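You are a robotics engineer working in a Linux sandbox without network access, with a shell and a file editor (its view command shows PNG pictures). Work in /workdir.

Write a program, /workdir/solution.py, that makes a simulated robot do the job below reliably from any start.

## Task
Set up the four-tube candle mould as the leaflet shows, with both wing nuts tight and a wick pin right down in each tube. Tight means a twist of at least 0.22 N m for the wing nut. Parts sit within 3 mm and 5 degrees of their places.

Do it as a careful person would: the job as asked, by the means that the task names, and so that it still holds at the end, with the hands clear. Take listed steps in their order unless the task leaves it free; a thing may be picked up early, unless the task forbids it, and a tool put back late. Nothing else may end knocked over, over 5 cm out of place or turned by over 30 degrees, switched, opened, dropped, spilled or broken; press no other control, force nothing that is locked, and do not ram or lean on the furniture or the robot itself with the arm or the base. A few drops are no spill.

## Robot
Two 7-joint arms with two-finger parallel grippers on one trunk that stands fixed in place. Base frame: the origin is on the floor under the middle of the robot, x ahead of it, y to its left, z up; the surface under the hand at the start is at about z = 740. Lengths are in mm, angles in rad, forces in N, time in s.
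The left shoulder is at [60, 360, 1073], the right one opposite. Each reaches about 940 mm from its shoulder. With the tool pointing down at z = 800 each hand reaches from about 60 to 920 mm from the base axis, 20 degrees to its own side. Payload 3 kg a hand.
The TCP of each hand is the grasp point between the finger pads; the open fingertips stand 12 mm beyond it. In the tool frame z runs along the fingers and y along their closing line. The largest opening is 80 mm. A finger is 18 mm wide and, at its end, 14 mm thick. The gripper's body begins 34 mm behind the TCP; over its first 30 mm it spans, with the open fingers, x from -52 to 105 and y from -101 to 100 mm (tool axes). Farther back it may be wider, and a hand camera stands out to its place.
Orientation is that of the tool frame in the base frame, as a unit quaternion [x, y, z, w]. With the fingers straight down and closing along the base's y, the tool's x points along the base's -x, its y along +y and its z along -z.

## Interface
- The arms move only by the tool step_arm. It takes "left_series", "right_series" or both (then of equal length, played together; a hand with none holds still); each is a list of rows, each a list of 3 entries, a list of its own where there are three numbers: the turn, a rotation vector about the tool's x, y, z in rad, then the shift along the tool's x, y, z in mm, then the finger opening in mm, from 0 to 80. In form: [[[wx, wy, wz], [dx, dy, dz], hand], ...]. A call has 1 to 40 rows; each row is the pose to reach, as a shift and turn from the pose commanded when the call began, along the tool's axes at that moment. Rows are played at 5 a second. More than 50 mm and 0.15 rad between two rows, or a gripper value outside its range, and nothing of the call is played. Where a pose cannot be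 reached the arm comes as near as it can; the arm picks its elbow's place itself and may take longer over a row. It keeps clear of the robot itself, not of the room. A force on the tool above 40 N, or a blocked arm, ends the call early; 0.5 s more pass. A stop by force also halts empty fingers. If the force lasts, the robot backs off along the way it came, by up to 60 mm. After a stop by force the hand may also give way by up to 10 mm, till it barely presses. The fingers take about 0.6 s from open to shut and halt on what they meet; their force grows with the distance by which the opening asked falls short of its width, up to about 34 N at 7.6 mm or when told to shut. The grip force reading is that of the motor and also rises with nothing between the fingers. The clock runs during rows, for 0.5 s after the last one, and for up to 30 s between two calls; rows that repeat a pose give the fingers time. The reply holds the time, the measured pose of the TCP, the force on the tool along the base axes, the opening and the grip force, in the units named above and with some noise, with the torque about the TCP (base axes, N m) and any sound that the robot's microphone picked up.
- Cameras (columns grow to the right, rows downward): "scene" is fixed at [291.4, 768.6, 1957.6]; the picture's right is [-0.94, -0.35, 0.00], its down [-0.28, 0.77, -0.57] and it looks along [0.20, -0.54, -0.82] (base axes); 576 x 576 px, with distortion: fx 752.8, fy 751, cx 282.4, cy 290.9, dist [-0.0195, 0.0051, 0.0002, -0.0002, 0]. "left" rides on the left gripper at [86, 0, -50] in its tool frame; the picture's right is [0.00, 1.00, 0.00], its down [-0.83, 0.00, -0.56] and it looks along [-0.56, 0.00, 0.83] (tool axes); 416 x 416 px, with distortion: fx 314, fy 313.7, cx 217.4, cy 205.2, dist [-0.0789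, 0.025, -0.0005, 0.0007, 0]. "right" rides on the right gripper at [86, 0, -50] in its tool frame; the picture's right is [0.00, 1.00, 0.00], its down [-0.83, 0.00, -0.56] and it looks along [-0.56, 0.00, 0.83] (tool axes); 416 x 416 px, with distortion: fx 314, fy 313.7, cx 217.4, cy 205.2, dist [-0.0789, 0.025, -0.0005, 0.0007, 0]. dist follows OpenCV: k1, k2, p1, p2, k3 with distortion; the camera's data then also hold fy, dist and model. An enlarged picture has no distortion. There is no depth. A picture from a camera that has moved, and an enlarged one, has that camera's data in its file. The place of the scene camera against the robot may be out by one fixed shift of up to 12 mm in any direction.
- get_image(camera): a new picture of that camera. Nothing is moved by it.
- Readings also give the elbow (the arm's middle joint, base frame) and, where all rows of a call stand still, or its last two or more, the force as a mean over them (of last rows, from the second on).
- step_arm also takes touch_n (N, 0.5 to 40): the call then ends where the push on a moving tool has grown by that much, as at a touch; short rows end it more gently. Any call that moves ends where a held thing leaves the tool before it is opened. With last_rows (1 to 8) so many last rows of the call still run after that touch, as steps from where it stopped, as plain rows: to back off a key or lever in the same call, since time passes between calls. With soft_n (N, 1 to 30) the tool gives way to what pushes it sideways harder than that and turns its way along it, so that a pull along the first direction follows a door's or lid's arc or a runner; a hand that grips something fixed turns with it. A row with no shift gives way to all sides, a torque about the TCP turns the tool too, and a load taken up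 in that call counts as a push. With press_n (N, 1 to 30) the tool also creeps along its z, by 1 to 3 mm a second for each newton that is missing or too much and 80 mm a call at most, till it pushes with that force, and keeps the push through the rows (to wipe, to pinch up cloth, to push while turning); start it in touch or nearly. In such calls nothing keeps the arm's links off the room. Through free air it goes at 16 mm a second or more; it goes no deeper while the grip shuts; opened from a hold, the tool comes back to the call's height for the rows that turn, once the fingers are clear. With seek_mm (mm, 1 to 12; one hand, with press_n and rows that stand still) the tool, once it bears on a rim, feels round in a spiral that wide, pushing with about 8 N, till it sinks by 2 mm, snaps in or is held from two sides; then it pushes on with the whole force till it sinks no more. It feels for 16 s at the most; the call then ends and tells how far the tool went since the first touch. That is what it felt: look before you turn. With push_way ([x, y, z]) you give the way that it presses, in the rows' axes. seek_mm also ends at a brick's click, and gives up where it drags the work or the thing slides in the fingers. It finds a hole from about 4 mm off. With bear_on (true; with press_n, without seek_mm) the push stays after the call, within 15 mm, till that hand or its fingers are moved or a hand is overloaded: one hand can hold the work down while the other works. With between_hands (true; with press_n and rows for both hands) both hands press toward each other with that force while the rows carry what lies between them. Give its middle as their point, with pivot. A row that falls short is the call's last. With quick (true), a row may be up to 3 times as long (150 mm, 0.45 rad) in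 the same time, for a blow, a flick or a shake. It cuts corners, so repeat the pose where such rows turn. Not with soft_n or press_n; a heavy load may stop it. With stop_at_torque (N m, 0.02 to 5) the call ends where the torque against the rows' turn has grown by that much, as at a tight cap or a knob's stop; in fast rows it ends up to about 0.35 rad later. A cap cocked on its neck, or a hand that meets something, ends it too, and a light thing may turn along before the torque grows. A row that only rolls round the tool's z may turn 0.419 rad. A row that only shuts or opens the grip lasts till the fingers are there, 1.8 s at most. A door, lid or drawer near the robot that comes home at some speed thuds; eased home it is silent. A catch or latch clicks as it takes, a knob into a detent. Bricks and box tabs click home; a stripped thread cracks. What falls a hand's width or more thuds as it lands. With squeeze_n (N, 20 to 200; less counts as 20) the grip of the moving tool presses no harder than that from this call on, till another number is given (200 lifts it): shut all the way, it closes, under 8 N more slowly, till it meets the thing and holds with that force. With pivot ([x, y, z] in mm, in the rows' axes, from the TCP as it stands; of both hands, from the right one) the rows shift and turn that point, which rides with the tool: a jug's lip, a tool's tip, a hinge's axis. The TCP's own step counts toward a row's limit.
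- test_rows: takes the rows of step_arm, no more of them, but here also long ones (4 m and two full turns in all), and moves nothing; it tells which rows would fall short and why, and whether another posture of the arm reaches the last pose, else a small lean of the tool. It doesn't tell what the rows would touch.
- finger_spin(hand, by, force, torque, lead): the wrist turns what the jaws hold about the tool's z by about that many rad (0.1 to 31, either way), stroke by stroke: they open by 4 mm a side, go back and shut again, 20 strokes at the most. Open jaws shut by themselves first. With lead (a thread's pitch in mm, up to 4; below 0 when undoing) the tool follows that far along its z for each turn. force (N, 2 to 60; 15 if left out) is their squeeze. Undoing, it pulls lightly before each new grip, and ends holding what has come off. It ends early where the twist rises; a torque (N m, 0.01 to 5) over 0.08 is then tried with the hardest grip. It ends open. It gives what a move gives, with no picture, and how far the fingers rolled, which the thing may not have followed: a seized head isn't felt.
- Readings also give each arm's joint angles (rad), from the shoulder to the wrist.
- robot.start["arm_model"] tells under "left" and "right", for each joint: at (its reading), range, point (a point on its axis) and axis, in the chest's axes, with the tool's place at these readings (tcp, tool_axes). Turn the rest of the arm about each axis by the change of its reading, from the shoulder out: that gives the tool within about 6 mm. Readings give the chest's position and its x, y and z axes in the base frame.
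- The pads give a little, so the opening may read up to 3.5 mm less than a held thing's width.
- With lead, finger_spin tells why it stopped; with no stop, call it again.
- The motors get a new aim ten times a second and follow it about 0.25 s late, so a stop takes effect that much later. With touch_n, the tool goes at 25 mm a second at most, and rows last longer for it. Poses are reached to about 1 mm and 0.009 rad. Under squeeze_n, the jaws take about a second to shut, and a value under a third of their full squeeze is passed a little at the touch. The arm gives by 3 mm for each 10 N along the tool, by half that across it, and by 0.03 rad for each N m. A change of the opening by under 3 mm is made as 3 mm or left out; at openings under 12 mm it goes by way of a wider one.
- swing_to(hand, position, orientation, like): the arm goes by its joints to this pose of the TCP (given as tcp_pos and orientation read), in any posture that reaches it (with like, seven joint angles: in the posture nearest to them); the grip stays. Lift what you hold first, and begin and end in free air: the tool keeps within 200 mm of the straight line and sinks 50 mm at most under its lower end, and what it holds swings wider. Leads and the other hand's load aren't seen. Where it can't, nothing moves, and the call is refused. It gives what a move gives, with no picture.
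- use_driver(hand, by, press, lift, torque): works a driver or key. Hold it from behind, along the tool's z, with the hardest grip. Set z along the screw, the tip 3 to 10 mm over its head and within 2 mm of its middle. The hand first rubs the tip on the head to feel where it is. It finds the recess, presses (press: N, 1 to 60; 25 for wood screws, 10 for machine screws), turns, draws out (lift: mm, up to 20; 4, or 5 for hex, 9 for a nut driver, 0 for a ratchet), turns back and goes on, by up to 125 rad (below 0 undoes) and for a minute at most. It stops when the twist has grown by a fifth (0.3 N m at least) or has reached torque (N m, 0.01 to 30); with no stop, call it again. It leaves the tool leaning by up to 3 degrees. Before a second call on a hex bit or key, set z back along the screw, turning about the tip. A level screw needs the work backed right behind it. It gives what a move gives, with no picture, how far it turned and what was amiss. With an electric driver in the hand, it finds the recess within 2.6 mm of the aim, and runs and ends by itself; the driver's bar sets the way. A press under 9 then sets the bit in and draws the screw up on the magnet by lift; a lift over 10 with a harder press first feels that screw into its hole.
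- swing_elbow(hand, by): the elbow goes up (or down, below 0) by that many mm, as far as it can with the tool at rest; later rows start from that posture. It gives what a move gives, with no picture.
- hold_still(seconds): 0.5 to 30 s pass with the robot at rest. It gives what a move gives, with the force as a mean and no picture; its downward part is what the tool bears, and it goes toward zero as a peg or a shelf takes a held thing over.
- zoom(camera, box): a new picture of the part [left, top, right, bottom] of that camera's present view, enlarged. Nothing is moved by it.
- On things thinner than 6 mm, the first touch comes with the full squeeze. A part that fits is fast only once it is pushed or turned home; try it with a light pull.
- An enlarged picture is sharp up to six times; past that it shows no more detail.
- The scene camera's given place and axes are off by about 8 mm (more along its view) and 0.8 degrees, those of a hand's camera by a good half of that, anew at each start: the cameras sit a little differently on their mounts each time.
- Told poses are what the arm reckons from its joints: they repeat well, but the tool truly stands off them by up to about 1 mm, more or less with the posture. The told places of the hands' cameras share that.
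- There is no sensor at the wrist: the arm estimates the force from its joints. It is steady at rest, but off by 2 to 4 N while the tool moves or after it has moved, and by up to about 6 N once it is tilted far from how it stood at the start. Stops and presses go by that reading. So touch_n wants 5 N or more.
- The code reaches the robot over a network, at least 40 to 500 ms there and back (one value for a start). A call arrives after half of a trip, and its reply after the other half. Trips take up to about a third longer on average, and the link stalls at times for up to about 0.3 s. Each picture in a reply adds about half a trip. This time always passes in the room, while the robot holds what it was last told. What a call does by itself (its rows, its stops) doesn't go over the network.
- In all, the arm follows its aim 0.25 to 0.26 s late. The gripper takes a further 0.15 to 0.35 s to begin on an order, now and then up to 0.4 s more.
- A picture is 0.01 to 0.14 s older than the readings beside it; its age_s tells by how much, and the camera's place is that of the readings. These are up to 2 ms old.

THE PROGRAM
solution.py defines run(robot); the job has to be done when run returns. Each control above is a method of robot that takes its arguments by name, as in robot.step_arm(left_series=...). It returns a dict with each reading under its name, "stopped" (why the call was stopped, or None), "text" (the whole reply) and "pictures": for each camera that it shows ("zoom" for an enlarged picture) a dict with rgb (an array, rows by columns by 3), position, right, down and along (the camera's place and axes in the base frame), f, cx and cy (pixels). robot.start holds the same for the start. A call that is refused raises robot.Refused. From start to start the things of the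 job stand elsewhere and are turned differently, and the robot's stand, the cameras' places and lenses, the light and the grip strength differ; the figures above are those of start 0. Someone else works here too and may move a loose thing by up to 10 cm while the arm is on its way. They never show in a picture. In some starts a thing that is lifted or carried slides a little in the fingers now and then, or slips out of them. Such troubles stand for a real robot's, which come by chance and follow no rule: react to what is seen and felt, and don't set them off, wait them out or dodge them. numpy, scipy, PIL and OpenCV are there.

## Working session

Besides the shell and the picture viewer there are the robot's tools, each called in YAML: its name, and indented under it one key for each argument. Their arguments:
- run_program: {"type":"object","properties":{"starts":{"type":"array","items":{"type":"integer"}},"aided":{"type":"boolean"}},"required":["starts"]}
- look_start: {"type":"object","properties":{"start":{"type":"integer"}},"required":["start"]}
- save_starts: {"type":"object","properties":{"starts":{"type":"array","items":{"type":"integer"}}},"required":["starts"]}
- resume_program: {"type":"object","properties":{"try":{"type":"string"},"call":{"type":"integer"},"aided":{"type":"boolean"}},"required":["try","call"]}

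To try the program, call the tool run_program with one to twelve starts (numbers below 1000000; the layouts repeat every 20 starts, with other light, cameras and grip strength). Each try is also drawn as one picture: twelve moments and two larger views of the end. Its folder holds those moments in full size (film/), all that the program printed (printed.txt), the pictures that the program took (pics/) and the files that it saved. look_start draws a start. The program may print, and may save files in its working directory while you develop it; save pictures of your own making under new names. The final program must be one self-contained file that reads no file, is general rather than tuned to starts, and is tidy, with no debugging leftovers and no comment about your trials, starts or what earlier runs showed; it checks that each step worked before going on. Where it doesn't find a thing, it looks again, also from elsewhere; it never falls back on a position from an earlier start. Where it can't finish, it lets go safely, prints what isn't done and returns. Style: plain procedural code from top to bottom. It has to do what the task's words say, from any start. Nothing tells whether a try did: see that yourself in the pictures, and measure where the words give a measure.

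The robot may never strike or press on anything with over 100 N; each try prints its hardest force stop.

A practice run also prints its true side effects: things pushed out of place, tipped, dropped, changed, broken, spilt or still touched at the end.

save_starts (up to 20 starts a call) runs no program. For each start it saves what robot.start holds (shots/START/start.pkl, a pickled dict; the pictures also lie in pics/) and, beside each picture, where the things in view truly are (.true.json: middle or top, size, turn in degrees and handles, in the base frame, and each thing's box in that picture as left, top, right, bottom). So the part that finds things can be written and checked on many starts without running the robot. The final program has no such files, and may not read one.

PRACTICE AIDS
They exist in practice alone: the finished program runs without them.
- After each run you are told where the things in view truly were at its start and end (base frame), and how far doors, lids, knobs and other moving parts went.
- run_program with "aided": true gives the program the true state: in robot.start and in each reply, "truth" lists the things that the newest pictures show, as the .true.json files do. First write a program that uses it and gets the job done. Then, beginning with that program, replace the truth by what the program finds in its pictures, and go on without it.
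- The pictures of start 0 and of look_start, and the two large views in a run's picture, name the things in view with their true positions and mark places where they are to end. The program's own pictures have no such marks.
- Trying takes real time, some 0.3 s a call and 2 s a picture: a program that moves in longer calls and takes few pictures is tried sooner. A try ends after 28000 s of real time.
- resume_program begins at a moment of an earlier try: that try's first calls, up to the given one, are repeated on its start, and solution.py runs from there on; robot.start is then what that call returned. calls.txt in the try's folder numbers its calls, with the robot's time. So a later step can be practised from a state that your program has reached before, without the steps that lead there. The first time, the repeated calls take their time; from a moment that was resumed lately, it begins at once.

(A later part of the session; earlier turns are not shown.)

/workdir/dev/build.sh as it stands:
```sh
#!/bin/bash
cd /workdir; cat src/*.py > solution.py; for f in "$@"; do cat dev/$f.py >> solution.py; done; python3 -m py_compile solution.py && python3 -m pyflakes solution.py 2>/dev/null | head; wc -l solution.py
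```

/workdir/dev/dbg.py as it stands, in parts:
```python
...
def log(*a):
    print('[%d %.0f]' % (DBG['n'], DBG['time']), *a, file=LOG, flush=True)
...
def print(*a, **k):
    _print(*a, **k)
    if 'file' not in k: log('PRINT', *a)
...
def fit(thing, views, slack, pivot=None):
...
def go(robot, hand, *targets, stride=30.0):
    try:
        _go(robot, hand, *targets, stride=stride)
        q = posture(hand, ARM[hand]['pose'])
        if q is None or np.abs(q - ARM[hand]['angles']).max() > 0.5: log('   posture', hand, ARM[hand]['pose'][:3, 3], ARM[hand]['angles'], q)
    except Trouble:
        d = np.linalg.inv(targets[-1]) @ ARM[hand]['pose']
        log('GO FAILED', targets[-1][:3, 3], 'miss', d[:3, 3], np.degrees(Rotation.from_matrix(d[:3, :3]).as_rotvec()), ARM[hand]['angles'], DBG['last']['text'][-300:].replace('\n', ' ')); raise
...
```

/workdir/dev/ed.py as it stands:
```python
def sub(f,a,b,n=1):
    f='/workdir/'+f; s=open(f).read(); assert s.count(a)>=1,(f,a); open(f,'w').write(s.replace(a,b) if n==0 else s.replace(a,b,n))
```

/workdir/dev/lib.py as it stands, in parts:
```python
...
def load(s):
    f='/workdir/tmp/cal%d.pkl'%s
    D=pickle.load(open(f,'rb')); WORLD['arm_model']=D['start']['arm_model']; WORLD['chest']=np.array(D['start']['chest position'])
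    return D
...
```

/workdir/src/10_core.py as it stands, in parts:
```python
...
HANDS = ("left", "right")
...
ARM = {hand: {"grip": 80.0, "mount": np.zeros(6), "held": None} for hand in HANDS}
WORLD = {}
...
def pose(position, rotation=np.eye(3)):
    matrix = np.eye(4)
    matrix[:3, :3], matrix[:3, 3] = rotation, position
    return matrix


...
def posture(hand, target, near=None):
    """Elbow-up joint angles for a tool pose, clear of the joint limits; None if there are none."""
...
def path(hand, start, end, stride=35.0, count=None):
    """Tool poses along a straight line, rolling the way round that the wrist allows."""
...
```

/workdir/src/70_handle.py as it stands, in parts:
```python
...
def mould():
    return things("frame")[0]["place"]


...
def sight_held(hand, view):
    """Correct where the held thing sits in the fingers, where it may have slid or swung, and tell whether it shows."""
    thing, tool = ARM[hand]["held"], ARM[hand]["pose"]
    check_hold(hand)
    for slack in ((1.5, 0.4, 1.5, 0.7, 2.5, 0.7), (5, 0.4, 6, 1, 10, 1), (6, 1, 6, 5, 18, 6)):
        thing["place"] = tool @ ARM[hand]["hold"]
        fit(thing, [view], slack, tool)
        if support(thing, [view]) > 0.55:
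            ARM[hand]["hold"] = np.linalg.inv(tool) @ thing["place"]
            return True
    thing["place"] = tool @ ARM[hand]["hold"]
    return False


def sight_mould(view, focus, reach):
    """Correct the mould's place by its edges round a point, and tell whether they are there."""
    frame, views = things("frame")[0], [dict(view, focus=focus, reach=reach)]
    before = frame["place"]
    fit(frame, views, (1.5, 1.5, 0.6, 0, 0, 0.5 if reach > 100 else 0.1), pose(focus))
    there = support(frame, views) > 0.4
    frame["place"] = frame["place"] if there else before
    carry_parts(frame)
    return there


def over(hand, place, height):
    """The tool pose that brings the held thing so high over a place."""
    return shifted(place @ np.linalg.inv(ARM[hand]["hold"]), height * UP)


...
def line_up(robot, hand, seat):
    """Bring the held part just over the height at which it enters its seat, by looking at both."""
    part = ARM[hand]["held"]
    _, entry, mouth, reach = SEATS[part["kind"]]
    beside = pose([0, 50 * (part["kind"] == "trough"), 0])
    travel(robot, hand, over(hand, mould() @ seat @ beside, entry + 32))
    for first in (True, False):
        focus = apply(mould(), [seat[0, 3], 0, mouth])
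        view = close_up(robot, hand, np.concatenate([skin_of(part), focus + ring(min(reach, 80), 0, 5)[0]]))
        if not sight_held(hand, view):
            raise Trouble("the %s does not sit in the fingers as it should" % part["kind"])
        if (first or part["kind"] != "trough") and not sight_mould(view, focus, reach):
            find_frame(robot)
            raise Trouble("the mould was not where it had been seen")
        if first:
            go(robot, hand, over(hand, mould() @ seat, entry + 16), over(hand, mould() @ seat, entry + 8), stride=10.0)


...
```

View /workdir/tmp/a.png

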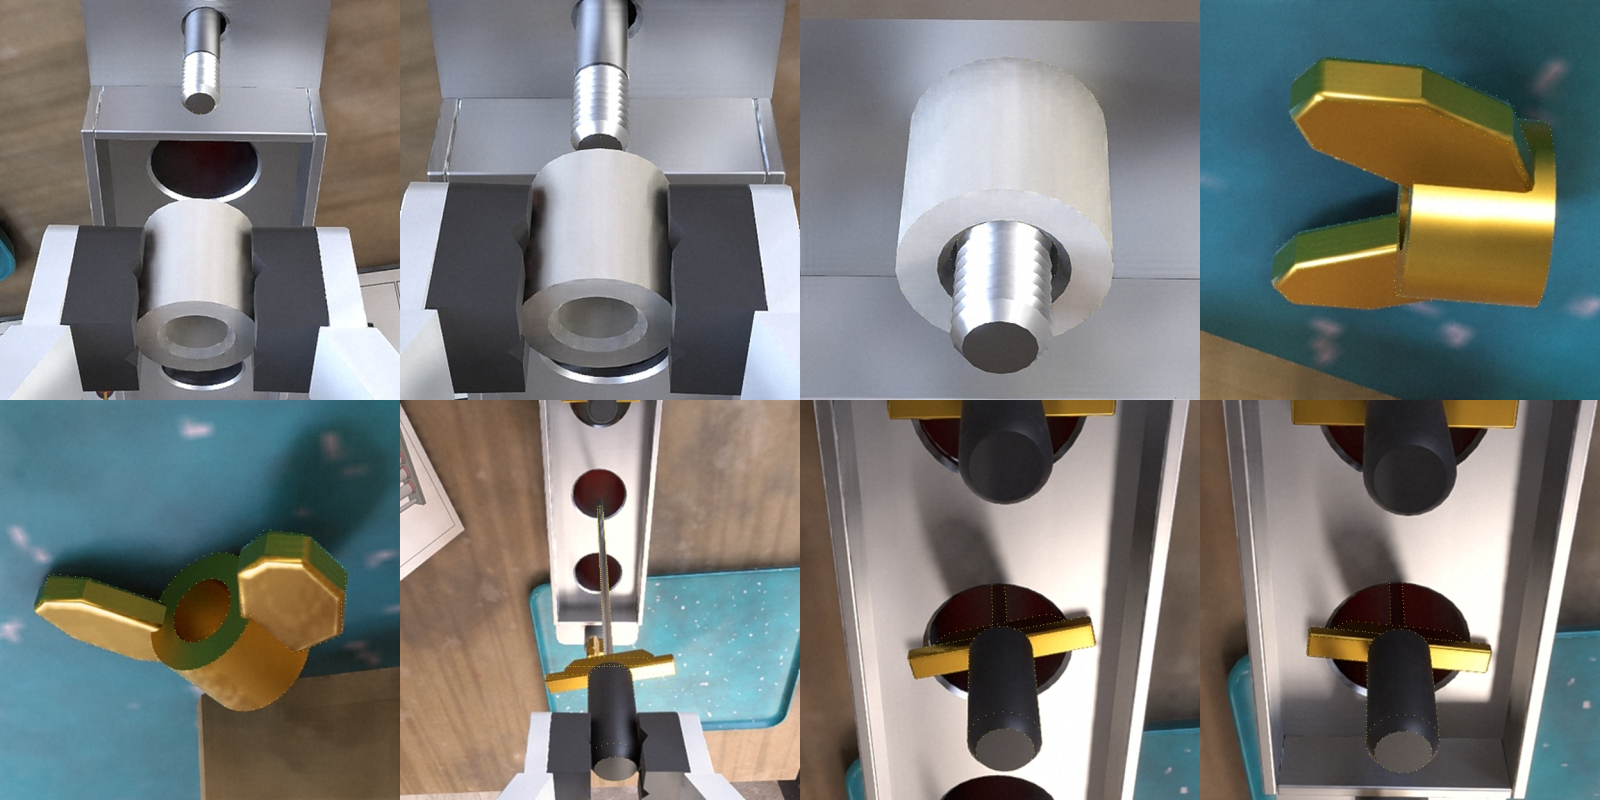

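```bash
cd /workdir; export OMP_NUM_THREADS=1 OPENBLAS_NUM_THREADS=1; python3 - <<'E'
import sys; sys.path.insert(0,'dev')
from ed import sub
f='src/70_handle.py'
sub(f,'''        fit(thing, [view], slack, tool)
''','''        if thing["kind"] == "pin":
            fit(thing, [view], (0, 0, 0, 0, 0, 9), thing["place"])
        fit(thing, [view], slack, tool)
''')
sub(f,'''def sight_mould(view, focus, reach):''','''def sight_mould(view, focus, reach, doubt):''')
sub(f,'''    fit(frame, views, (1.5, 1.5, 0.6, 0, 0, 0.5 if reach > 100 else 0.1), pose(focus))''','''    fit(frame, views, doubt * np.array([1, 1, 0.4, 0, 0, 0.33 if reach > 100 else 0.07]), pose(focus))''')
sub(f,'''sight_mould(view, focus, reach):
            find''','''sight_mould(view, focus, reach, 1.5 if first else 0.5):
            find''')
sub(f,'''over(hand, mould() @ seat, entry + 16), over(hand, mould() @ seat, entry + 8), stride=10.0)''','''over(hand, mould() @ seat, entry + 18), over(hand, mould() @ seat, entry + 12), stride=10.0)''')
sub('dev/dbg.py',"> 0.5: log('   posture'","> 0.7: log('   posture'")
E
grep -h STROKE runs/017_start*/log.txt | awk '$8>0.1' | cut -c1-120; dev/build.sh dbg; cp -r src tmp/src_019; (python3 dev/t_plan.py "list(range(20))" > tmp/plan_all.txt 2>&1 &) 
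```

```text
[309 656]   STROKE right from 128 twist 0.36 idle -0.13 nut [605.54 -87.28 893.53] h 0.0
[356 748]   STROKE right from 133 twist 0.12 idle -0.17 nut [355.33 -79.43 898.43] h 4.0
[427 868]   STROKE right from 152 twist 0.59 idle -0.18 nut [355.09 -79.49 894.29] h -0.2
[310 676]   STROKE right from 130 twist 0.52 idle 0.03 nut [655.44 -10.75 894.06] h -0.2
[356 763]   STROKE right from 132 twist 0.13 idle -0.03 nut [414.77  58.5  898.7 ] h 3.3
[419 873]   STROKE right from 132 twist 0.11 idle -0.10 nut [415.49  58.8  895.11] h -0.3
[428 890]   STROKE right from 132 twist 0.14 idle -0.01 nut [415.55  58.8  894.71] h -0.7
[437 904]   STROKE right from 156 twist 0.58 idle -0.04 nut [415.61  58.8  894.21] h -1.2
[321 740]   STROKE right from 113 twist 0.48 idle -0.03 nut [ 578.54 -132.44  894.89] h -0.1
[461 1015]   STROKE right from 128 twist 0.43 idle -0.16 nut [532.2  113.07 894.27] h -0.0
[333 867]   STROKE right from 112 twist 0.52 idle -0.04 nut [506.79 -84.61 894.53] h -0.2
[480 1160]   STROKE right from 139 twist 0.50 idle -0.03 nut [524.43 166.01 894.38] h -0.5
[265 732]   STROKE right from 113 twist 0.12 idle -0.09 nut [720.43 -40.92 900.26] h 5.5
[346 874]   STROKE right from 115 twist 0.22 idle -0.08 nut [720.13 -41.88 894.72] h 0.0
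[354 887]   STROKE right from 141 twist 0.46 idle -0.05 nut [720.13 -41.94 894.72] h 0.0
[383 953]   STROKE right from 57 twist 0.11 idle -0.06 nut [483.32  36.63 901.61] h 7.0
[419 1009]   STROKE right from 129 twist 0.12 idle -0.14 nut [482.66  36.33 898.36] h 3.7
[473 1113]   STROKE right from 129 twist 0.16 idle -0.05 nut [482.6   36.45 894.64] h 0.0
[481 1128]   STROKE right from 151 twist 0.59 idle -0.10 nut [482.6   36.45 894.64] h 0.0
1802 solution.py
```

run_program:
  starts: [1,2,4,6,8,11,12,15,18,19]

```text
start 1: the program ran to its end; ended at 1751 s after 637 calls; force stops 0; side effects: none; picture: runs/019_start1/film.png
truly, at the start (base frame, mm): mould frame middle [603.0, 121.0, 821.0], turned 32.0 degrees; tip former middle [425.0, 425.0, 759.0], turned -88.0 degrees; mould tube middle [565.0, 405.0, 799.0], turned -137.0 degrees; wick pin middle [500.0, -305.0, 826.0], turned -89.0 degrees; tip former middle [427.0, 299.0, 759.0], turned -109.0 degrees; mould tube middle [569.0, 345.0, 799.0], turned -88.0 degrees; wick pin middle [552.0, -305.0, 826.0], turned -89.0 degrees; tip former middle [496.0, 483.0, 759.0], turned 69.0 degrees; mould tube middle [635.0, 433.0, 799.0], turned -88.0 degrees; wick pin middle [604.0, -303.0, 826.0], turned -89.0 degrees; tip former middle [723.0, 425.0, 755.0], turned -159.0 degrees; mould tube middle [639.0, 348.0, 799.0], turned -88.0 degrees; wick pin middle [697.0, -309.0, 767.0], turned -8.0 degrees; pouring trough middle [556.0, -159.0, 756.0], turned 1.0 degrees; spacer middle [578.0, -218.0, 752.0], turned 127.0 degrees; spacer middle [625.0, -223.0, 752.0], turned 111.0 degrees
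truly, at the end (base frame, mm): mould frame middle [603.0, 121.0, 821.0], turned 32.0 degrees; tip former middle [669.0, 163.0, 761.0], turned 154.0 degrees; mould tube middle [625.0, 135.0, 819.0], turned -135.0 degrees; wick pin middle [501.0, -308.0, 826.0], turned -97.0 degrees; tip former middle [538.0, 79.0, 761.0], turned -107.0 degrees; mould tube middle [581.0, 107.0, 819.0], turned -42.0 degrees; wick pin middle [581.0, 107.0, 831.0], turned -58.0 degrees; tip former middle [625.0, 135.0, 761.0], turned 74.0 degrees; mould tube middle [670.0, 163.0, 819.0], turned 155.0 degrees; wick pin middle [629.0, 139.0, 847.0], turned -42.0 degrees; tip former middle [581.0, 107.0, 761.0], turned -23.0 degrees; mould tube middle [538.0, 79.0, 819.0], turned -85.0 degrees; wick pin middle [537.0, 80.0, 831.0], turned 122.0 degrees; pouring trough middle [603.0, 121.0, 880.0], turned 32.0 degrees; spacer middle [709.0, 188.0, 886.0], turned -62.0 degrees; spacer middle [497.0, 55.0, 885.0], turned 129.0 degrees
Setback: the pin is no longer where it was seen
Setback: the pin does not sit right
Setback: the pin does not sit right
Setback: the pin is no longer where it was seen
Setback: no free way for the right hand
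Setback: no free way for the right hand
Setback: no free way for the right hand
Setback: no free way for the right hand
Setback: no free way for the right hand
Setback: no free way for the right hand
Setback: no free way for the right hand
Setback: no free way for the right hand
Setback: no free way for the right hand
Setback: no free way for the right hand
Setback: no free way for the right hand
Stopped: too many setbacks with the pin
The right hand stays where it is: no free way for the right hand
Not done: pin at +26 mm, pin at +78 mm

start 2: the program ran to its end; ended at 2393 s after 790 calls; force stops 0; side effects: none; picture: runs/019_start2/film.png
truly, at the start (base frame, mm): mould frame middle [475.0, 0.0, 821.0], turned 174.0 degrees; tip former middle [343.0, 325.0, 759.0], turned -90.0 degrees; mould tube middle [471.0, 312.0, 799.0], turned -68.0 degrees; wick pin middle [392.0, -394.0, 826.0], turned -100.0 degrees; tip former middle [327.0, 218.0, 759.0], turned 87.0 degrees; mould tube middle [489.0, 225.0, 799.0], turned -79.0 degrees; wick pin middle [442.0, -403.0, 826.0], turned -100.0 degrees; tip former middle [623.0, 289.0, 755.0], turned 54.0 degrees; mould tube middle [553.0, 325.0, 799.0], turned -90.0 degrees; wick pin middle [493.0, -410.0, 826.0], turned -100.0 degrees; tip former middle [476.0, 385.0, 759.0], turned -7.0 degrees; mould tube middle [553.0, 240.0, 799.0], turned -90.0 degrees; wick pin middle [609.0, -407.0, 756.0], turned 149.0 degrees; pouring trough middle [472.0, -259.0, 756.0], turned -10.0 degrees; spacer middle [485.0, -342.0, 752.0], turned 83.0 degrees; spacer middle [584.0, -334.0, 752.0], turned -125.0 degrees
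truly, at the end (base frame, mm): mould frame middle [475.0, -1.0, 821.0], turned 174.0 degrees; tip former middle [398.0, 7.0, 761.0], turned -142.0 degrees; mould tube middle [449.0, 2.0, 819.0], turned -105.0 degrees; wick pin middle [501.0, -4.0, 832.0], turned -99.0 degrees; tip former middle [553.0, -8.0, 761.0], turned -24.0 degrees; mould tube middle [398.0, 7.0, 819.0], turned -99.0 degrees; wick pin middle [449.0, 1.0, 832.0], turned 84.0 degrees; tip former middle [502.0, -4.0, 761.0], turned -175.0 degrees; mould tube middle [502.0, -4.0, 819.0], turned -125.0 degrees; wick pin middle [496.0, -7.0, 847.0], turned -103.0 degrees; tip former middle [449.0, 2.0, 761.0], turned 105.0 degrees; mould tube middle [553.0, -9.0, 819.0], turned 128.0 degrees; wick pin middle [552.0, -8.0, 832.0], turned -96.0 degrees; pouring trough middle [475.0, -1.0, 881.0], turned -6.0 degrees; spacer middle [351.0, 12.0, 886.0], turned 63.0 degrees; spacer middle [599.0, -13.0, 886.0], turned -118.0 degrees
Setback: the pin is no longer where it was seen
Setback: the pin is no longer where it was seen
Setback: the pin is no longer where it was seen
Setback: the pin does not sit right
Setback: the pin is no longer where it was seen
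Setback: the pin is no longer where it was seen
Setback: the pin is no longer where it was seen
Setback: the pin is no longer where it was seen
Setback: no pin can be brought to its seat
Setback: no pin can be brought to its seat
Setback: no pin can be brought to its seat
Setback: no pin can be brought to its seat
Setback: no pin can be brought to its seat
Setback: no pin can be brought to its seat
Setback: no pin can be brought to its seat
Setback: no pin can be brought to its seat
Setback: no pin can be brought to its seat
Setback: the pin is no longer where it was seen
Setback: the pin is no longer where it was seen
Setback: the pin is no longer where it was seen
Setback: no pin can be brought to its seat
Setback: the pin is no longer where it was seen
Stopped: too many setbacks with the pin
Not done: pin at +78 mm

start 4: the simulator could not run this start; take another

start 6: the simulator could not run this start; take another

start 8: the simulator could not run this start; take another

start 11: the program ran to its end; ended at 537 s after 237 calls; force stops 0; side effects: none; picture: runs/019_start11/film.png
truly, at the start (base frame, mm): mould frame middle [574.0, 76.0, 821.0], turned 54.0 degrees; tip former middle [380.0, 415.0, 759.0], turned -90.0 degrees; mould tube middle [520.0, 415.0, 799.0], turned -90.0 degrees; wick pin middle [446.0, -303.0, 826.0], turned -90.0 degrees; tip former middle [366.0, 278.0, 759.0], turned -170.0 degrees; mould tube middle [574.0, 323.0, 799.0], turned -134.0 degrees; wick pin middle [498.0, -304.0, 826.0], turned -90.0 degrees; tip former middle [464.0, 416.0, 759.0], turned -3.0 degrees; mould tube middle [675.0, 398.0, 795.0], turned 140.0 degrees; wick pin middle [550.0, -303.0, 826.0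], turned -90.0 degrees; tip former middle [449.0, 330.0, 759.0], turned -90.0 degrees; mould tube middle [675.0, 319.0, 795.0], turned -150.0 degrees; wick pin middle [691.0, -278.0, 751.0], turned 28.0 degrees; pouring trough middle [503.0, -157.0, 756.0], turned 0.0 degrees; spacer middle [560.0, -247.0, 752.0], turned 104.0 degrees; spacer middle [630.0, -251.0, 752.0], turned 74.0 degrees
truly, at the end (base frame, mm): mould frame middle [574.0, 76.0, 821.0], turned 54.0 degrees; tip former middle [620.0, 139.0, 761.0], turned 174.0 degrees; mould tube middle [620.0, 140.0, 819.0], turned 174.0 degrees; wick pin middle [446.0, -303.0, 826.0], turned -90.0 degrees; tip former middle [559.0, 55.0, 761.0], turned -146.0 degrees; mould tube middle [529.0, 13.0, 819.0], turned -109.0 degrees; wick pin middle [498.0, -304.0, 826.0], turned -90.0 degrees; tip former middle [590.0, 97.0, 761.0], turned 156.0 degrees; mould tube middle [590.0, 97.0, 819.0], turned 164.0 degrees; wick pin middle [550.0, -303.0, 826.0], turned -90.0 degrees; tip former middle [529.0, 13.0, 761.0], turned -80.0 degrees; mould tube middle [559.0, 55.0, 819.0], turned -95.0 degrees; wick pin middle [691.0, -278.0, 751.0], turned 28.0 degrees; pouring trough middle [574.0, 76.0, 881.0], turned 55.0 degrees; spacer middle [648.0, 177.0, 886.0], turned 78.0 degrees; spacer middle [502.0, -25.0, 886.0], turned 70.0 degrees
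Setback: it found no way there; nothing moved
Setback: it found no way there; nothing moved
Setback: it found no way there; nothing moved
Setback: it found no way there; nothing moved
Setback: it found no way there; nothing moved
Setback: it found no way there; nothing moved
Setback: it found no way there; nothing moved
Setback: it found no way there; nothing moved
Setback: it found no way there; nothing moved
Setback: it found no way there; nothing moved
Setback: it found no way there; nothing moved
Setback: it found no way there; nothing moved
Setback: it found no way there; nothing moved
Setback: it found no way there; nothing moved
Stopped: too many setbacks with the nut
Not done: nut at -125 mm, nut at +125 mm, pin at -78 mm, pin at -26 mm, pin at +26 mm, pin at +78 mm

start 12: the program ran to its end; ended at 1555 s after 659 calls; force stops 0; side effects: none; picture: runs/019_start12/film.png
truly, at the start (base frame, mm): mould frame middle [642.0, 168.0, 821.0], turned 7.0 degrees; tip former middle [483.0, 426.0, 759.0], turned -87.0 degrees; mould tube middle [668.0, 436.0, 799.0], turned 97.0 degrees; wick pin middle [546.0, -303.0, 826.0], turned -90.0 degrees; tip former middle [488.0, 341.0, 759.0], turned -87.0 degrees; mould tube middle [627.0, 349.0, 799.0], turned -87.0 degrees; wick pin middle [598.0, -304.0, 826.0], turned -90.0 degrees; tip former middle [580.0, 484.0, 759.0], turned 104.0 degrees; mould tube middle [773.0, 417.0, 795.0], turned 155.0 degrees; wick pin middle [648.0, -302.0, 826.0], turned -90.0 degrees; tip former middle [573.0, 352.0, 759.0], turned -90.0 degrees; mould tube middle [694.0, 365.0, 799.0], turned -88.0 degrees; wick pin middle [842.0, -258.0, 744.0], turned 32.0 degrees; pouring trough middle [603.0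, -157.0, 756.0], turned 0.0 degrees; spacer middle [664.0, -240.0, 752.0], turned 39.0 degrees; spacer middle [708.0, -233.0, 752.0], turned -90.0 degrees
truly, at the end (base frame, mm): mould frame middle [642.0, 167.0, 821.0], turned 7.0 degrees; tip former middle [616.0, 164.0, 761.0], turned -126.0 degrees; mould tube middle [668.0, 170.0, 819.0], turned 75.0 degrees; wick pin middle [719.0, 176.0, 832.0], turned 78.0 degrees; tip former middle [720.0, 176.0, 761.0], turned 144.0 degrees; mould tube middle [564.0, 159.0, 819.0], turned -109.0 degrees; wick pin middle [615.0, 164.0, 832.0], turned -83.0 degrees; tip former middle [565.0, 158.0, 761.0], turned 51.0 degrees; mould tube middle [720.0, 176.0, 819.0], turned 12.0 degrees; wick pin middle [564.0, 159.0, 832.0], turned -83.0 degrees; tip former middle [668.0, 170.0, 761.0], turned 22.0 degrees; mould tube middle [616.0, 164.0, 819.0], turned -97.0 degrees; wick pin middle [667.0, 170.0, 832.0], turned -84.0 degrees; pouring trough middle [642.0, 167.0, 881.0], turned -173.0 degrees; spacer middle [767.0, 181.0, 886.0], turned -3.0 degrees; spacer middle [518.0, 152.0, 886.0], turned 27.0 degrees
Setback: no free way for the right hand
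Setback: no free way for the right hand
Setback: no free way for the right hand
Setback: no free way for the right hand
Setback: no free way for the right hand
Setback: no free way for the right hand
Setback: the right hand did not get through (stopped in row 5 (right hand): the held thing left the tool; the commanded pose is now the measured one)
Setback: the right hand did not get through (stopped in row 4 (right hand): the held thing left the tool; the commanded pose is now the measured one)
The mould is set up.

start 15: the program ran to its end; ended at 444 s after 202 calls; force stops 0; side effects: none; picture: runs/019_start15/film.png
truly, at the start (base frame, mm): mould frame middle [489.0, -17.0, 821.0], turned 132.0 degrees; tip former middle [325.0, 320.0, 759.0], turned -82.0 degrees; mould tube middle [476.0, 348.0, 799.0], turned -114.0 degrees; wick pin middle [402.0, -404.0, 826.0], turned -88.0 degrees; tip former middle [337.0, 236.0, 759.0], turned -82.0 degrees; mould tube middle [476.0, 255.0, 799.0], turned -82.0 degrees; wick pin middle [454.0, -402.0, 826.0], turned -88.0 degrees; tip former middle [392.0, 375.0, 759.0], turned -119.0 degrees; mould tube middle [544.0, 381.0, 799.0], turned 123.0 degrees; wick pin middle [504.0, -399.0, 826.0], turned -88.0 degrees; tip former middle [404.0, 245.0, 759.0], turned -82.0 degrees; mould tube middle [548.0, 280.0, 799.0], turned 14.0 degrees; wick pin middle [599.0, -381.0, 753.0], turned -171.0 degrees; pouring trough middle [454.0, -255.0, 756.0], turned 2.0 degrees; spacer middle [484.0, -323.0, 752.0], turned 119.0 degrees; spacer middle [561.0, -341.0, 752.0], turned -5.0 degrees
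truly, at the end (base frame, mm): mould frame middle [489.0, -17.0, 821.0], turned 132.0 degrees; mould tube middle [470.0, 1.0, 819.0], turned -132.0 degrees; wick pin middle [402.0, -404.0, 826.0], turned -88.0 degrees; tip former middle [542.0, -75.0, 761.0], turned 126.0 degrees; mould tube middle [542.0, -75.0, 819.0], turned 95.0 degrees; wick pin middle [454.0, -402.0, 826.0], turned -88.0 degrees; tip former middle [436.0, 40.0, 761.0], turned -138.0 degrees; mould tube middle [436.0, 39.0, 819.0], turned 75.0 degrees; wick pin middle [504.0, -399.0, 826.0], turned -88.0 degrees; tip former middle [471.0, 2.0, 761.0], turned 20.0 degrees; mould tube middle [507.0, -37.0, 819.0], turned -19.0 degrees; wick pin middle [599.0, -381.0, 753.0], turned -171.0 degrees; pouring trough middle [488.0, -18.0, 880.0], turned -48.0 degrees; spacer middle [485.0, -323.0, 752.0], turned 118.0 degrees; spacer middle [561.0, -341.0, 752.0], turned -5.0 degrees; wing nut middle [331.0, -344.0, 752.0], turned -99.0 degrees
Setback: it found no way there; nothing moved
Setback: it found no way there; nothing moved
Setback: it found no way there; nothing moved
Setback: it found no way there; nothing moved
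Setback: it found no way there; nothing moved
Setback: it found no way there; nothing moved
Setback: it found no way there; nothing moved
Setback: it found no way there; nothing moved
Setback: it found no way there; nothing moved
Setback: it found no way there; nothing moved
Setback: it found no way there; nothing moved
Setback: it found no way there; nothing moved
Setback: it found no way there; nothing moved
Setback: it found no way there; nothing moved
Stopped: too many setbacks with the spacer
Not done: spacer at -125 mm, spacer at +125 mm, nut at -125 mm, nut at +125 mm, pin at -78 mm, pin at -26 mm, pin at +26 mm, pin at +78 mm

start 18: the program ran to its end; ended at 1183 s after 547 calls; force stops 0; side effects: none; picture: runs/019_start18/film.png
truly, at the start (base frame, mm): mould frame middle [535.0, 25.0, 821.0], turned 164.0 degrees; tip former middle [376.0, 418.0, 759.0], turned -86.0 degrees; mould tube middle [516.0, 427.0, 799.0], turned -86.0 degrees; wick pin middle [446.0, -303.0, 826.0], turned -90.0 degrees; tip former middle [537.0, 288.0, 759.0], turned -153.0 degrees; mould tube middle [521.0, 343.0, 799.0], turned -86.0 degrees; wick pin middle [498.0, -304.0, 826.0], turned -90.0 degrees; tip former middle [444.0, 423.0, 759.0], turned -86.0 degrees; mould tube middle [674.0, 466.0, 795.0], turned 24.0 degrees; wick pin middle [550.0, -304.0, 826.0], turned -90.0 degrees; tip former middle [612.0, 332.0, 759.0], turned -157.0 degrees; mould tube middle [594.0, 389.0, 799.0], turned 9.0 degrees; wick pin middle [602.0, -304.0, 826.0], turned -90.0 degrees; pouring trough middle [503.0, -157.0, 756.0], turned 0.0 degrees; spacer middle [553.0, -233.0, 752.0], turned -90.0 degrees; spacer middle [625.0, -236.0, 752.0], turned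 -49.0 degrees
truly, at the end (base frame, mm): mould frame middle [535.0, 24.0, 821.0], turned 164.0 degrees; tip former middle [610.0, 3.0, 761.0], turned 106.0 degrees; mould tube middle [560.0, 17.0, 819.0], turned -132.0 degrees; wick pin middle [460.0, 46.0, 832.0], turned -106.0 degrees; tip former middle [510.0, 32.0, 761.0], turned 160.0 degrees; mould tube middle [610.0, 3.0, 819.0], turned 108.0 degrees; wick pin middle [510.0, 32.0, 832.0], turned -107.0 degrees; tip former middle [460.0, 46.0, 761.0], turned 168.0 degrees; mould tube middle [460.0, 46.0, 819.0], turned 8.0 degrees; wick pin middle [609.0, 3.0, 832.0], turned -107.0 degrees; tip former middle [560.0, 17.0, 761.0], turned -159.0 degrees; mould tube middle [510.0, 31.0, 819.0], turned -65.0 degrees; wick pin middle [560.0, 18.0, 832.0], turned -107.0 degrees; pouring trough middle [535.0, 24.0, 881.0], turned -16.0 degrees; spacer middle [416.0, 60.0, 886.0], turned -45.0 degrees; spacer middle [656.0, -10.0, 886.0], turned -95.0 degrees
Setback: the former slipped out of the fingers
Setback: the left hand did not get through (stopped in row 6 (left hand): the held thing left the tool; the commanded pose is now the measured one)
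The mould is set up.

start 19: the program ran to its end; ended at 1547 s after 662 calls; force stops 0; side effects: none; picture: runs/019_start19/film.png
truly, at the start (base frame, mm): mould frame middle [574.0, 10.0, 821.0], turned 152.0 degrees; tip former middle [454.0, 404.0, 759.0], turned -95.0 degrees; mould tube middle [580.0, 382.0, 799.0], turned -115.0 degrees; tip former middle [446.0, 283.0, 759.0], turned -93.0 degrees; mould tube middle [570.0, 297.0, 799.0], turned 141.0 degrees; wick pin middle [546.0, -352.0, 826.0], turned -90.0 degrees; tip former middle [516.0, 425.0, 759.0], turned -65.0 degrees; mould tube middle [689.0, 444.0, 799.0], turned -76.0 degrees; wick pin middle [599.0, -352.0, 826.0], turned -90.0 degrees; tip former middle [501.0, 292.0, 759.0], turned 175.0 degrees; mould tube middle [657.0, 303.0, 799.0], turned -95.0 degrees; wick pin middle [691.0, -306.0, 752.0], turned 176.0 degrees; pouring trough middle [553.0, -207.0, 756.0], turned 0.0 degrees; spacer middle [575.0, -297.0, 752.0], turned -121.0 degrees; spacer middle [658.0, -283.0, 752.0], turned -90.0 degrees; wing nut middle [528.0, -283.0, 755.0], turned 0.0 degrees
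truly, at the end (base frame, mm): mould frame middle [574.0, 10.0, 821.0], turned 152.0 degrees; tip former middle [505.0, 47.0, 761.0], turned -167.0 degrees; mould tube middle [644.0, -27.0, 819.0], turned 68.0 degrees; wick pin middle [505.0, 47.0, 832.0], turned -118.0 degrees; tip former middle [643.0, -27.0, 761.0], turned 122.0 degrees; mould tube middle [598.0, -3.0, 819.0], turned 113.0 degrees; wick pin middle [598.0, -2.0, 831.0], turned -118.0 degrees; tip former middle [597.0, -3.0, 761.0], turned -18.0 degrees; mould tube middle [551.0, 22.0, 819.0], turned -149.0 degrees; wick pin middle [551.0, 22.0, 831.0], turned -118.0 degrees; tip former middle [551.0, 22.0, 761.0], turned 73.0 degrees; mould tube middle [506.0, 47.0, 819.0], turned -123.0 degrees; wick pin middle [643.0, -27.0, 831.0], turned 61.0 degrees; pouring trough middle [574.0, 10.0, 880.0], turned -28.0 degrees; spacer middle [464.0, 68.0, 886.0], turned 38.0 degrees; spacer middle [685.0, -48.0, 885.0], turned -139.0 degrees
Setback: the fingers did not get hold of the nut
Setback: the nut was put down unseen
Setback: the fingers did not get hold of the pin
Setback: the fingers did not get hold of the pin
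The mould is set up.
```

```bash
cd /workdir; export OMP_NUM_THREADS=1 OPENBLAS_NUM_THREADS=1; for s in 11 15; do grep -m1 -B5 "no way there" runs/019_start$s/log.txt | cut -c1-200; done; python3 - <<'E'
import sys; sys.path.insert(0,'dev')
from lib import *
for s in (11,15):
    S=pickle.load(open(sorted(glob.glob('runs/019_start%d/state_*.pkl'%s))[-2],'rb')); ARM.update(S['ARM']); WORLD.update(S['WORLD'])
    for h in HANDS: print(s,S['tag'],h,ARM[h]['pose'][:3,3],ARM[h]['angles'],posture(h,ARM[h]['pose']))
E
for s in 1 12; do f=$(ls runs/019_start$s/noroute_*.pkl); echo $f; done; grep -v "posture\|     M \|STROKE\|stop_at" runs/019_start12/log.txt | grep -m1 -B4 "Setback: no free" | cut -c1-200
```

```text
[200 478]   fit#66 nut  [0.24 1.39 0.79] [ 0.    0.   -0.66] sup 0.86 at [ 478.3  -232.71  744.79]
[201 482] step_arm r {'touch_n': 8.0} pos [ 478.4 -232.7  762.2] F [-2.   1.1 -1.6] M [ 0.08 -0.18  0.22] open 55.5 | 
[203 485]    posture right [ 478.2 -232.8  791. ] [-1.46 -0.9   2.04  2.44  0.87  0.67  1.45] [ 1.33  0.54 -0.85  2.49  0.18  0.47  1.93]
[203 485]   width 41.1
[204 487]    posture right [ 478.5 -232.4  890.6] [-1.22 -0.84  1.7   2.48  0.68  0.86  1.5 ] [ 1.77  0.31 -1.35  2.52 -0.05  0.7   2.03]
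[204 487] PRINT Setback: it found no way there; nothing moved
[165 386]   fit#54 spacer  [ 0.49  0.39 -0.09] [0. 0. 0.] sup 0.91 at [ 483.99 -323.03  743.91]
[166 389] step_arm r {'touch_n': 8.0} pos [ 484.1 -323.4  761.5] F [-0.8  2.1  1.4] M [ 0.02 -0.01  0.22] open 31.8 | 
[168 392]    posture right [ 483.9 -322.9  784.3] [-1.83 -0.69  2.18  2.49  0.54  0.53  1.73] [ 1.14  0.55 -0.85  2.51  0.22  0.46  1.96]
[168 392]   width 17.2
[169 394]    posture right [ 483.7 -323.6  884.7] [-1.45 -0.59  1.72  2.53  0.39  0.75  1.76] [ 1.61  0.35 -1.38  2.54  0.03  0.7   2.02]
[169 394] PRINT Setback: it found no way there; nothing moved
11 nut -125 left [650.1 180.7 932.4] [ 0.22  0.4   0.04  1.89  0.21  0.94 -2.08] [ 0.24  0.4   0.01  1.89  0.22  0.94 -2.09]
11 nut -125 right [ 330.1 -379.7 1120.7] [ 0.18 -0.98 -0.19  2.72 -0.17  1.38  0.27] [-0.07 -0.96  0.    2.73 -0.    1.36  0.1 ]
15 spacer -125 left [ 328.7  599.6 1100.3] [-0.12 -0.71 -0.52  2.57 -0.36  1.24  0.12] [-0.73 -0.62  0.    2.58 -0.    1.17 -0.2 ]
15 spacer -125 right [470.1   2.5 932.6] [0.39 0.22 0.26 2.19 0.43 0.83 1.17] [0.61 0.21 0.03 2.18 0.49 0.84 1.13]
runs/019_start1/noroute_0580.pkl runs/019_start1/noroute_0600.pkl runs/019_start1/noroute_0623.pkl runs/019_start1/noroute_0627.pkl runs/019_start1/noroute_0628.pkl runs/019_start1/noroute_0629.pkl runs/019_start1/noroute_0630.pkl runs/019_start1/noroute_0631.pkl runs/019_start1/noroute_0632.pkl runs/019_start1/noroute_0633.pkl runs/019_start1/noroute_0634.pkl runs/019_start1/noroute_0635.pkl runs/019_start1/noroute_0636.pkl runs/019_start1/noroute_0637.pkl
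runs/019_start12/noroute_0149.pkl runs/019_start12/noroute_0150.pkl runs/019_start12/noroute_0151.pkl runs/019_start12/noroute_0166.pkl runs/019_start12/noroute_0167.pkl runs/019_start12/noroute_0168.pkl runs/019_start12/noroute_0561.pkl runs/019_start12/noroute_0565.pkl runs/019_start12/noroute_0569.pkl runs/019_start12/noroute_0579.pkl
[146 314]   fit#49 trough  [ 0.36 -0.47  0.55] [0.   0.   0.03] sup 0.85 at [ 603.14 -156.71  744.55]
[147 317] step_arm r {'touch_n': 8.0} pos [ 602.9 -156.8  758.7] F [1.9 0.5 0. ] M [0.09 0.26 0.14] open 64.1 | 
[149 321]   width 56.0
[149 321] NO ROUTE right [636.73 217.84 948.86]
[149 321] PRINT Setback: no free way for the right hand
```

```bash
cd /workdir; grep -v "posture\|     M \|STROKE\|stop_at" runs/019_start1/log.txt | sed -n '/CHECKPOINT pin -78/,$p' | grep -v "frame\|hold_still" | cut -c1-170 | head -75
```

```text
[470 1157] CHECKPOINT pin -78
[470 1157] TAKE pin right cost 13.8 lean 17 yaw 80  open 27 [ 686.76 -377.32  755.43] to rest [537.39  80.05 889.42] tip 0
[472 1169] swing_to r {'hand': 'right', 'position': [330.8, -379.6, 1119.9], 'like': [-0.07096869609433407, -0.9520428989919577, 0.0002240279420949653, 2.727453761920639,
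[475 1175]   fit#134 pin  [-0.84  0.43  0.22] [-1.3  -0.36 -0.27] sup 0.78 at [ 690.15 -353.09  755.11]
[476 1181] step_arm r {'touch_n': 8.0} pos [ 686.  -376.8  756.2] F [ 1.1 -0.7 -0.3] M [0.18 0.16 0.04] open 27.0 | 
[478 1186]   width 11.5
[481 1196]   fit#135 pin held [ 0. -0.  0.] [-0.    0.    0.61] sup 0.36 at [ 535.77   78.83 1042.76]
[481 1196]   fit#136 pin held [-0.03  0.39 -0.24] [-0.73 -0.11 -0.24] sup 0.79 at [ 536.42   78.8  1042.72]
[482 1206] step_arm r {'touch_n': 7.0} pos [540.5  74.4 912.8] F [4.2 1.9 2. ] M [0.29 0.31 0.59] open 11.5 | 
[482 1206]   let go pin [537.88  81.72 889.77] F [4.2 1.9 2. ]
[484 1210] TAKE pin left cost 12.0 lean 0 yaw -73  open 21 [537.39  80.05 908.2 ] to seat
[486 1218] swing_to l {'hand': 'left', 'position': [329.6, 599.5, 1100.2], 'like': [-0.7278981236398006, -0.6132174199390815, -0.00010703973478693354, 2.5795211977203856,
[489 1226]   fit#137 pin  [ 0.18  0.78 -0.63] [-1.17 -0.64 -1.41] sup 0.65 at [537.28  81.33 876.57]
[490 1228] PRINT Setback: the pin is no longer where it was seen
[491 1231] TAKE pin right cost 16.3 lean 13 yaw 106  open 21 [537.42  80.29 908.16] to seat
[493 1235] swing_to l {'hand': 'left', 'position': [537.5, 80.4, 965.2], 'like': [0.5297767155797126, 0.14807547616456124, -1.3396857252150195e-05, 2.171828905088378, -0.
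[495 1243] swing_to r {'hand': 'right', 'position': [330.4, -380.4, 1117.7], 'like': [-0.07634409955917859, -0.9535146698748865, -0.00014544811072406553, 2.73373099779234
[497 1248]   fit#138 pin  [0.25 0.73 0.46] [0.73 0.2  0.34] sup 0.73 at [537.62  81.76 877.03]
[498 1253] step_arm r {'touch_n': 8.0} pos [537.3  80.1 908.6] F [ 1.2 -0.1  1.1] M [0.13 0.21 0.22] open 21.4 | 
[500 1257]   width 11.8
[502 1262] swing_to r {'hand': 'right', 'position': [538.1, 80.4, 1107.3], 'like': [0.8138442475319593, 0.37695385063305065, -0.011360515344043105, 1.4489317529648815, -0
[504 1266]   fit#139 pin held [0. 0. 0.] [-0.   -0.   -0.24] sup 0.63 at [ 537.7    80.16 1031.75]
[504 1266]   fit#140 pin held [ 1.41 -0.31 -0.04] [-0.23 -2.35 -0.27] sup 0.68 at [ 537.71   80.   1032.2 ]
[506 1270]   fit#142 pin held [-0. -0. -0.] [-0.   -0.   -0.08] sup 0.67 at [ 537.12   79.88 1011.06]
[506 1270]   fit#143 pin held [-1.11  0.09 -0.11] [ 0.03  2.07 -0.02] sup 0.71 at [ 537.06   79.93 1010.89]
[507 1280] step_arm r {'touch_n': 7.0} pos [536.2  79.6 908.8] F [ 2.9 -0.9  0.2] M [0.21 0.32 0.15] open 11.8 | stopped in row 37 (right hand): touch
[507 1280]   let go pin [537.5   80.23 877.52] F [ 2.9 -0.9  0.2]
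[510 1284]   fit#145 pin  [ 0.87  0.64 -0.48] [-0.18 -0.21 -0.31] sup 0.73 at [538.34  80.46 876.92]
[510 1284] CHECKPOINT pin -26
[510 1284] TAKE pin right cost 0.5 lean 1 yaw 0  open 27 [ 551.19 -303.95  902.38] to seat
[513 1292]   fit#146 pin  [-0.37 -0.93  0.03] [-0.69 -0.5   1.3 ] sup 0.75 at [ 551.21 -304.55  871.41]
[514 1296] step_arm r {'touch_n': 8.0} pos [ 550.6 -303.6  902.1] F [ 3.7 -1.6  0.2] M [0.22 0.48 0.12] open 26.9 | 
[516 1301]   width 11.8
[517 1303] swing_to r {'hand': 'right', 'position': [550.3, -305.0, 976.7], 'like': [0.10982584410243398, -0.04205168514849568, 0.0005570100705100726, 2.3888314222492486,
[519 1308]   fit#147 pin held [-0.  0.  0.] [ 0.  -0.  -2.5] sup 0.59 at [ 581.48  107.71 1032.  ]
[519 1308]   fit#148 pin held [ 0.59  0.01 -0.57] [-0.03 -1.19 -1.62] sup 0.66 at [ 581.52  107.79 1032.58]
[521 1312]   fit#150 pin held [0. 0. 0.] [-0.    0.    0.63] sup 0.60 at [ 582.13  108.02 1010.98]
[521 1312]   fit#151 pin held [-0.44 -0.26  0.28] [-0.05  1.19 -0.03] sup 0.65 at [ 582.09  107.72 1010.7 ]
[522 1322] step_arm r {'touch_n': 7.0} pos [582.4 107.2 907.9] F [ 1.8 -0.7  1.4] M [0.15 0.28 0.07] open 11.8 | stopped in row 37 (right hand): touch
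[522 1322]   let go pin [582.39 106.73 877.19] F [ 1.8 -0.7  1.4]
[525 1326]   fit#153 pin  [ 0.59 -0.65 -0.63] [-0.32 -0.04 -0.64] sup 0.77 at [582.63 107.11 876.65]
[525 1326] CHECKPOINT pin 26
[525 1326] TAKE pin right cost 0.6 lean 1 yaw 1  open 27 [ 604.08 -302.28  902.43] to seat
[528 1333]   fit#154 pin  [-0.23  0.3   0.27] [-0.15 -0.76  0.55] sup 0.80 at [ 603.86 -302.35  871.7 ]
[529 1337] step_arm r {'touch_n': 8.0} pos [ 603.6 -302.1  902.4] F [ 2.2 -1.2  0.5] M [0.17 0.38 0.12] open 26.9 | 
[531 1342]   width 11.8
[533 1348]   fit#155 pin held [0. 0. 0.] [ 0.    0.   -3.94] sup 0.47 at [ 626.96  134.88 1031.6 ]
[533 1348]   fit#156 pin held [1.42 0.03 0.2 ] [ 0.44 -1.26 -2.81] sup 0.66 at [ 626.43  134.35 1031.43]
[535 1351]   fit#158 pin held [-0.  0.  0.] [ 0.   -0.    2.76] sup 0.54 at [ 625.64  135.26 1012.25]
[535 1351]   fit#159 pin held [ 1.24 -0.23  0.62] [-0.71 -4.7   1.13] sup 0.66 at [ 626.64  136.09 1011.67]
[536 1360] step_arm r {'touch_n': 7.0} pos [627.8 136.9 928.2] F [ 2.3 -0.8  1.5] M [ 0.09  0.43 -0.07] open 11.8 | stopped in row 32 (right hand): touch
[537 1378] step_arm r {'press_n': 10, 'seek_mm': 2.5} pos [626.3 140.  924.1] F [ 2.6 -0.2  9.7] M [ 0.18  0.31 -0.01] open 11.8 | the right tool went since the first tou
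[538 1395] step_arm r {'press_n': 10, 'seek_mm': 2.5} pos [628.  142.4 922. ] F [3.  0.5 7.8] M [-0.02  0.14 -0.02] open 11.8 | the right tool went since the first touch:
[538 1395]   let go pin [625.8  140.75 890.38] F [3.  0.5 7.8]
[541 1400]   fit#161 pin  [2.77 6.32 0.13] [-12.06  -3.99   0.32] sup 0.12 at [626.84 146.47 878.39]
[541 1400]   fit#162 pin  [ 5.1   1.49 -3.34] [-3.64  4.63 -1.25] sup 0.37 at [633.05 144.03 887.45]
[541 1400] PRINT Setback: the pin does not sit right
[542 1403] TAKE pin left cost 1.1 lean 6 yaw 31  open 27 [635.53 146.04 918.28] to seat
[544 1412] swing_to l {'hand': 'left', 'position': [329.4, 600.0, 1099.8], 'like': [-0.7288968278238057, -0.6141357841250328, -9.352913045563607e-05, 2.5818035933018146, 
[547 1419]   fit#163 pin  [ 3.28  3.03 -0.2 ] [-1.4   3.11  6.12] sup 0.50 at [637.71 147.53 887.33]
[548 1423] step_arm l {'touch_n': 8.0} pos [641.1 150.1 918.5] F [-0.4  1.3 -1.8] M [-0.17 -0.12  0.09] open 27.0 | 
[550 1428]   width 11.8
[552 1432] swing_to l {'hand': 'left', 'position': [641.5, 150.7, 1092.2], 'like': [0.31151309006564826, 0.227472788991386, 0.0068711827323573674, 1.7078232903752137, 0.0
[554 1434]   fit#164 pin held [0. 0. 0.] [-0.   -0.   -0.55] sup 0.42 at [ 625.12  134.79 1031.75]
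[554 1434]   fit#165 pin held [-0.95  0.08 -2.65] [-0.12 -0.37 -0.04] sup 0.54 at [ 625.86  135.47 1034.45]
[554 1434]   fit#166 pin held [0. 0. 0.] [-0.   -0.   -0.55] sup 0.42 at [ 625.12  134.79 1031.75]
[554 1434]   fit#167 pin held [ 2.81  0.06 -3.93] [-0.04 -7.56 -1.2 ] sup 0.56 at [ 625.95  135.48 1035.79]
[556 1438]   fit#169 pin held [0. 0. 0.] [ 0.  -0.  -1.3] sup 0.50 at [ 624.71  135.5  1012.39]
[556 1438]   fit#170 pin held [-2.95  0.4   1.26] [ 0.34  6.4  -0.76] sup 0.56 at [ 624.44  135.58 1011.36]
[557 1447] step_arm l {'touch_n': 7.0} pos [625.7 134.4 923.2] F [-1.5  1.6 -1. ] M [-0.02 -0.12  0.14] open 11.8 | stopped in row 33 (left hand): touch
[558 1465] step_arm l {'press_n': 10, 'seek_mm': 2.5} pos [626.4 137.1 920.9] F [-0.7  2.   4.3] M [-0.11 -0.17  0.05] open 11.8 | the left tool went since the first touc
[559 1482] step_arm l {'press_n': 10, 'seek_mm': 2.5} pos [624.  135.8 919.7] F [0.8 2.6 6.1] M [-0.24 -0.21 -0.01] open 11.8 | the left tool went since the first touch: 
[559 1482]   let go pin [624.51 136.57 891.33] F [0.8 2.6 6.1]
[562 1487]   fit#172 pin  [1.93 6.12 5.71] [-4.63 12.59  7.65] sup 0.13 at [631.11 142.79 884.19]
[562 1487]   fit#173 pin  [2.65 3.13 3.18] [-0.15 -3.34  6.68] sup 0.27 at [626.32 139.31 894.29]
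```

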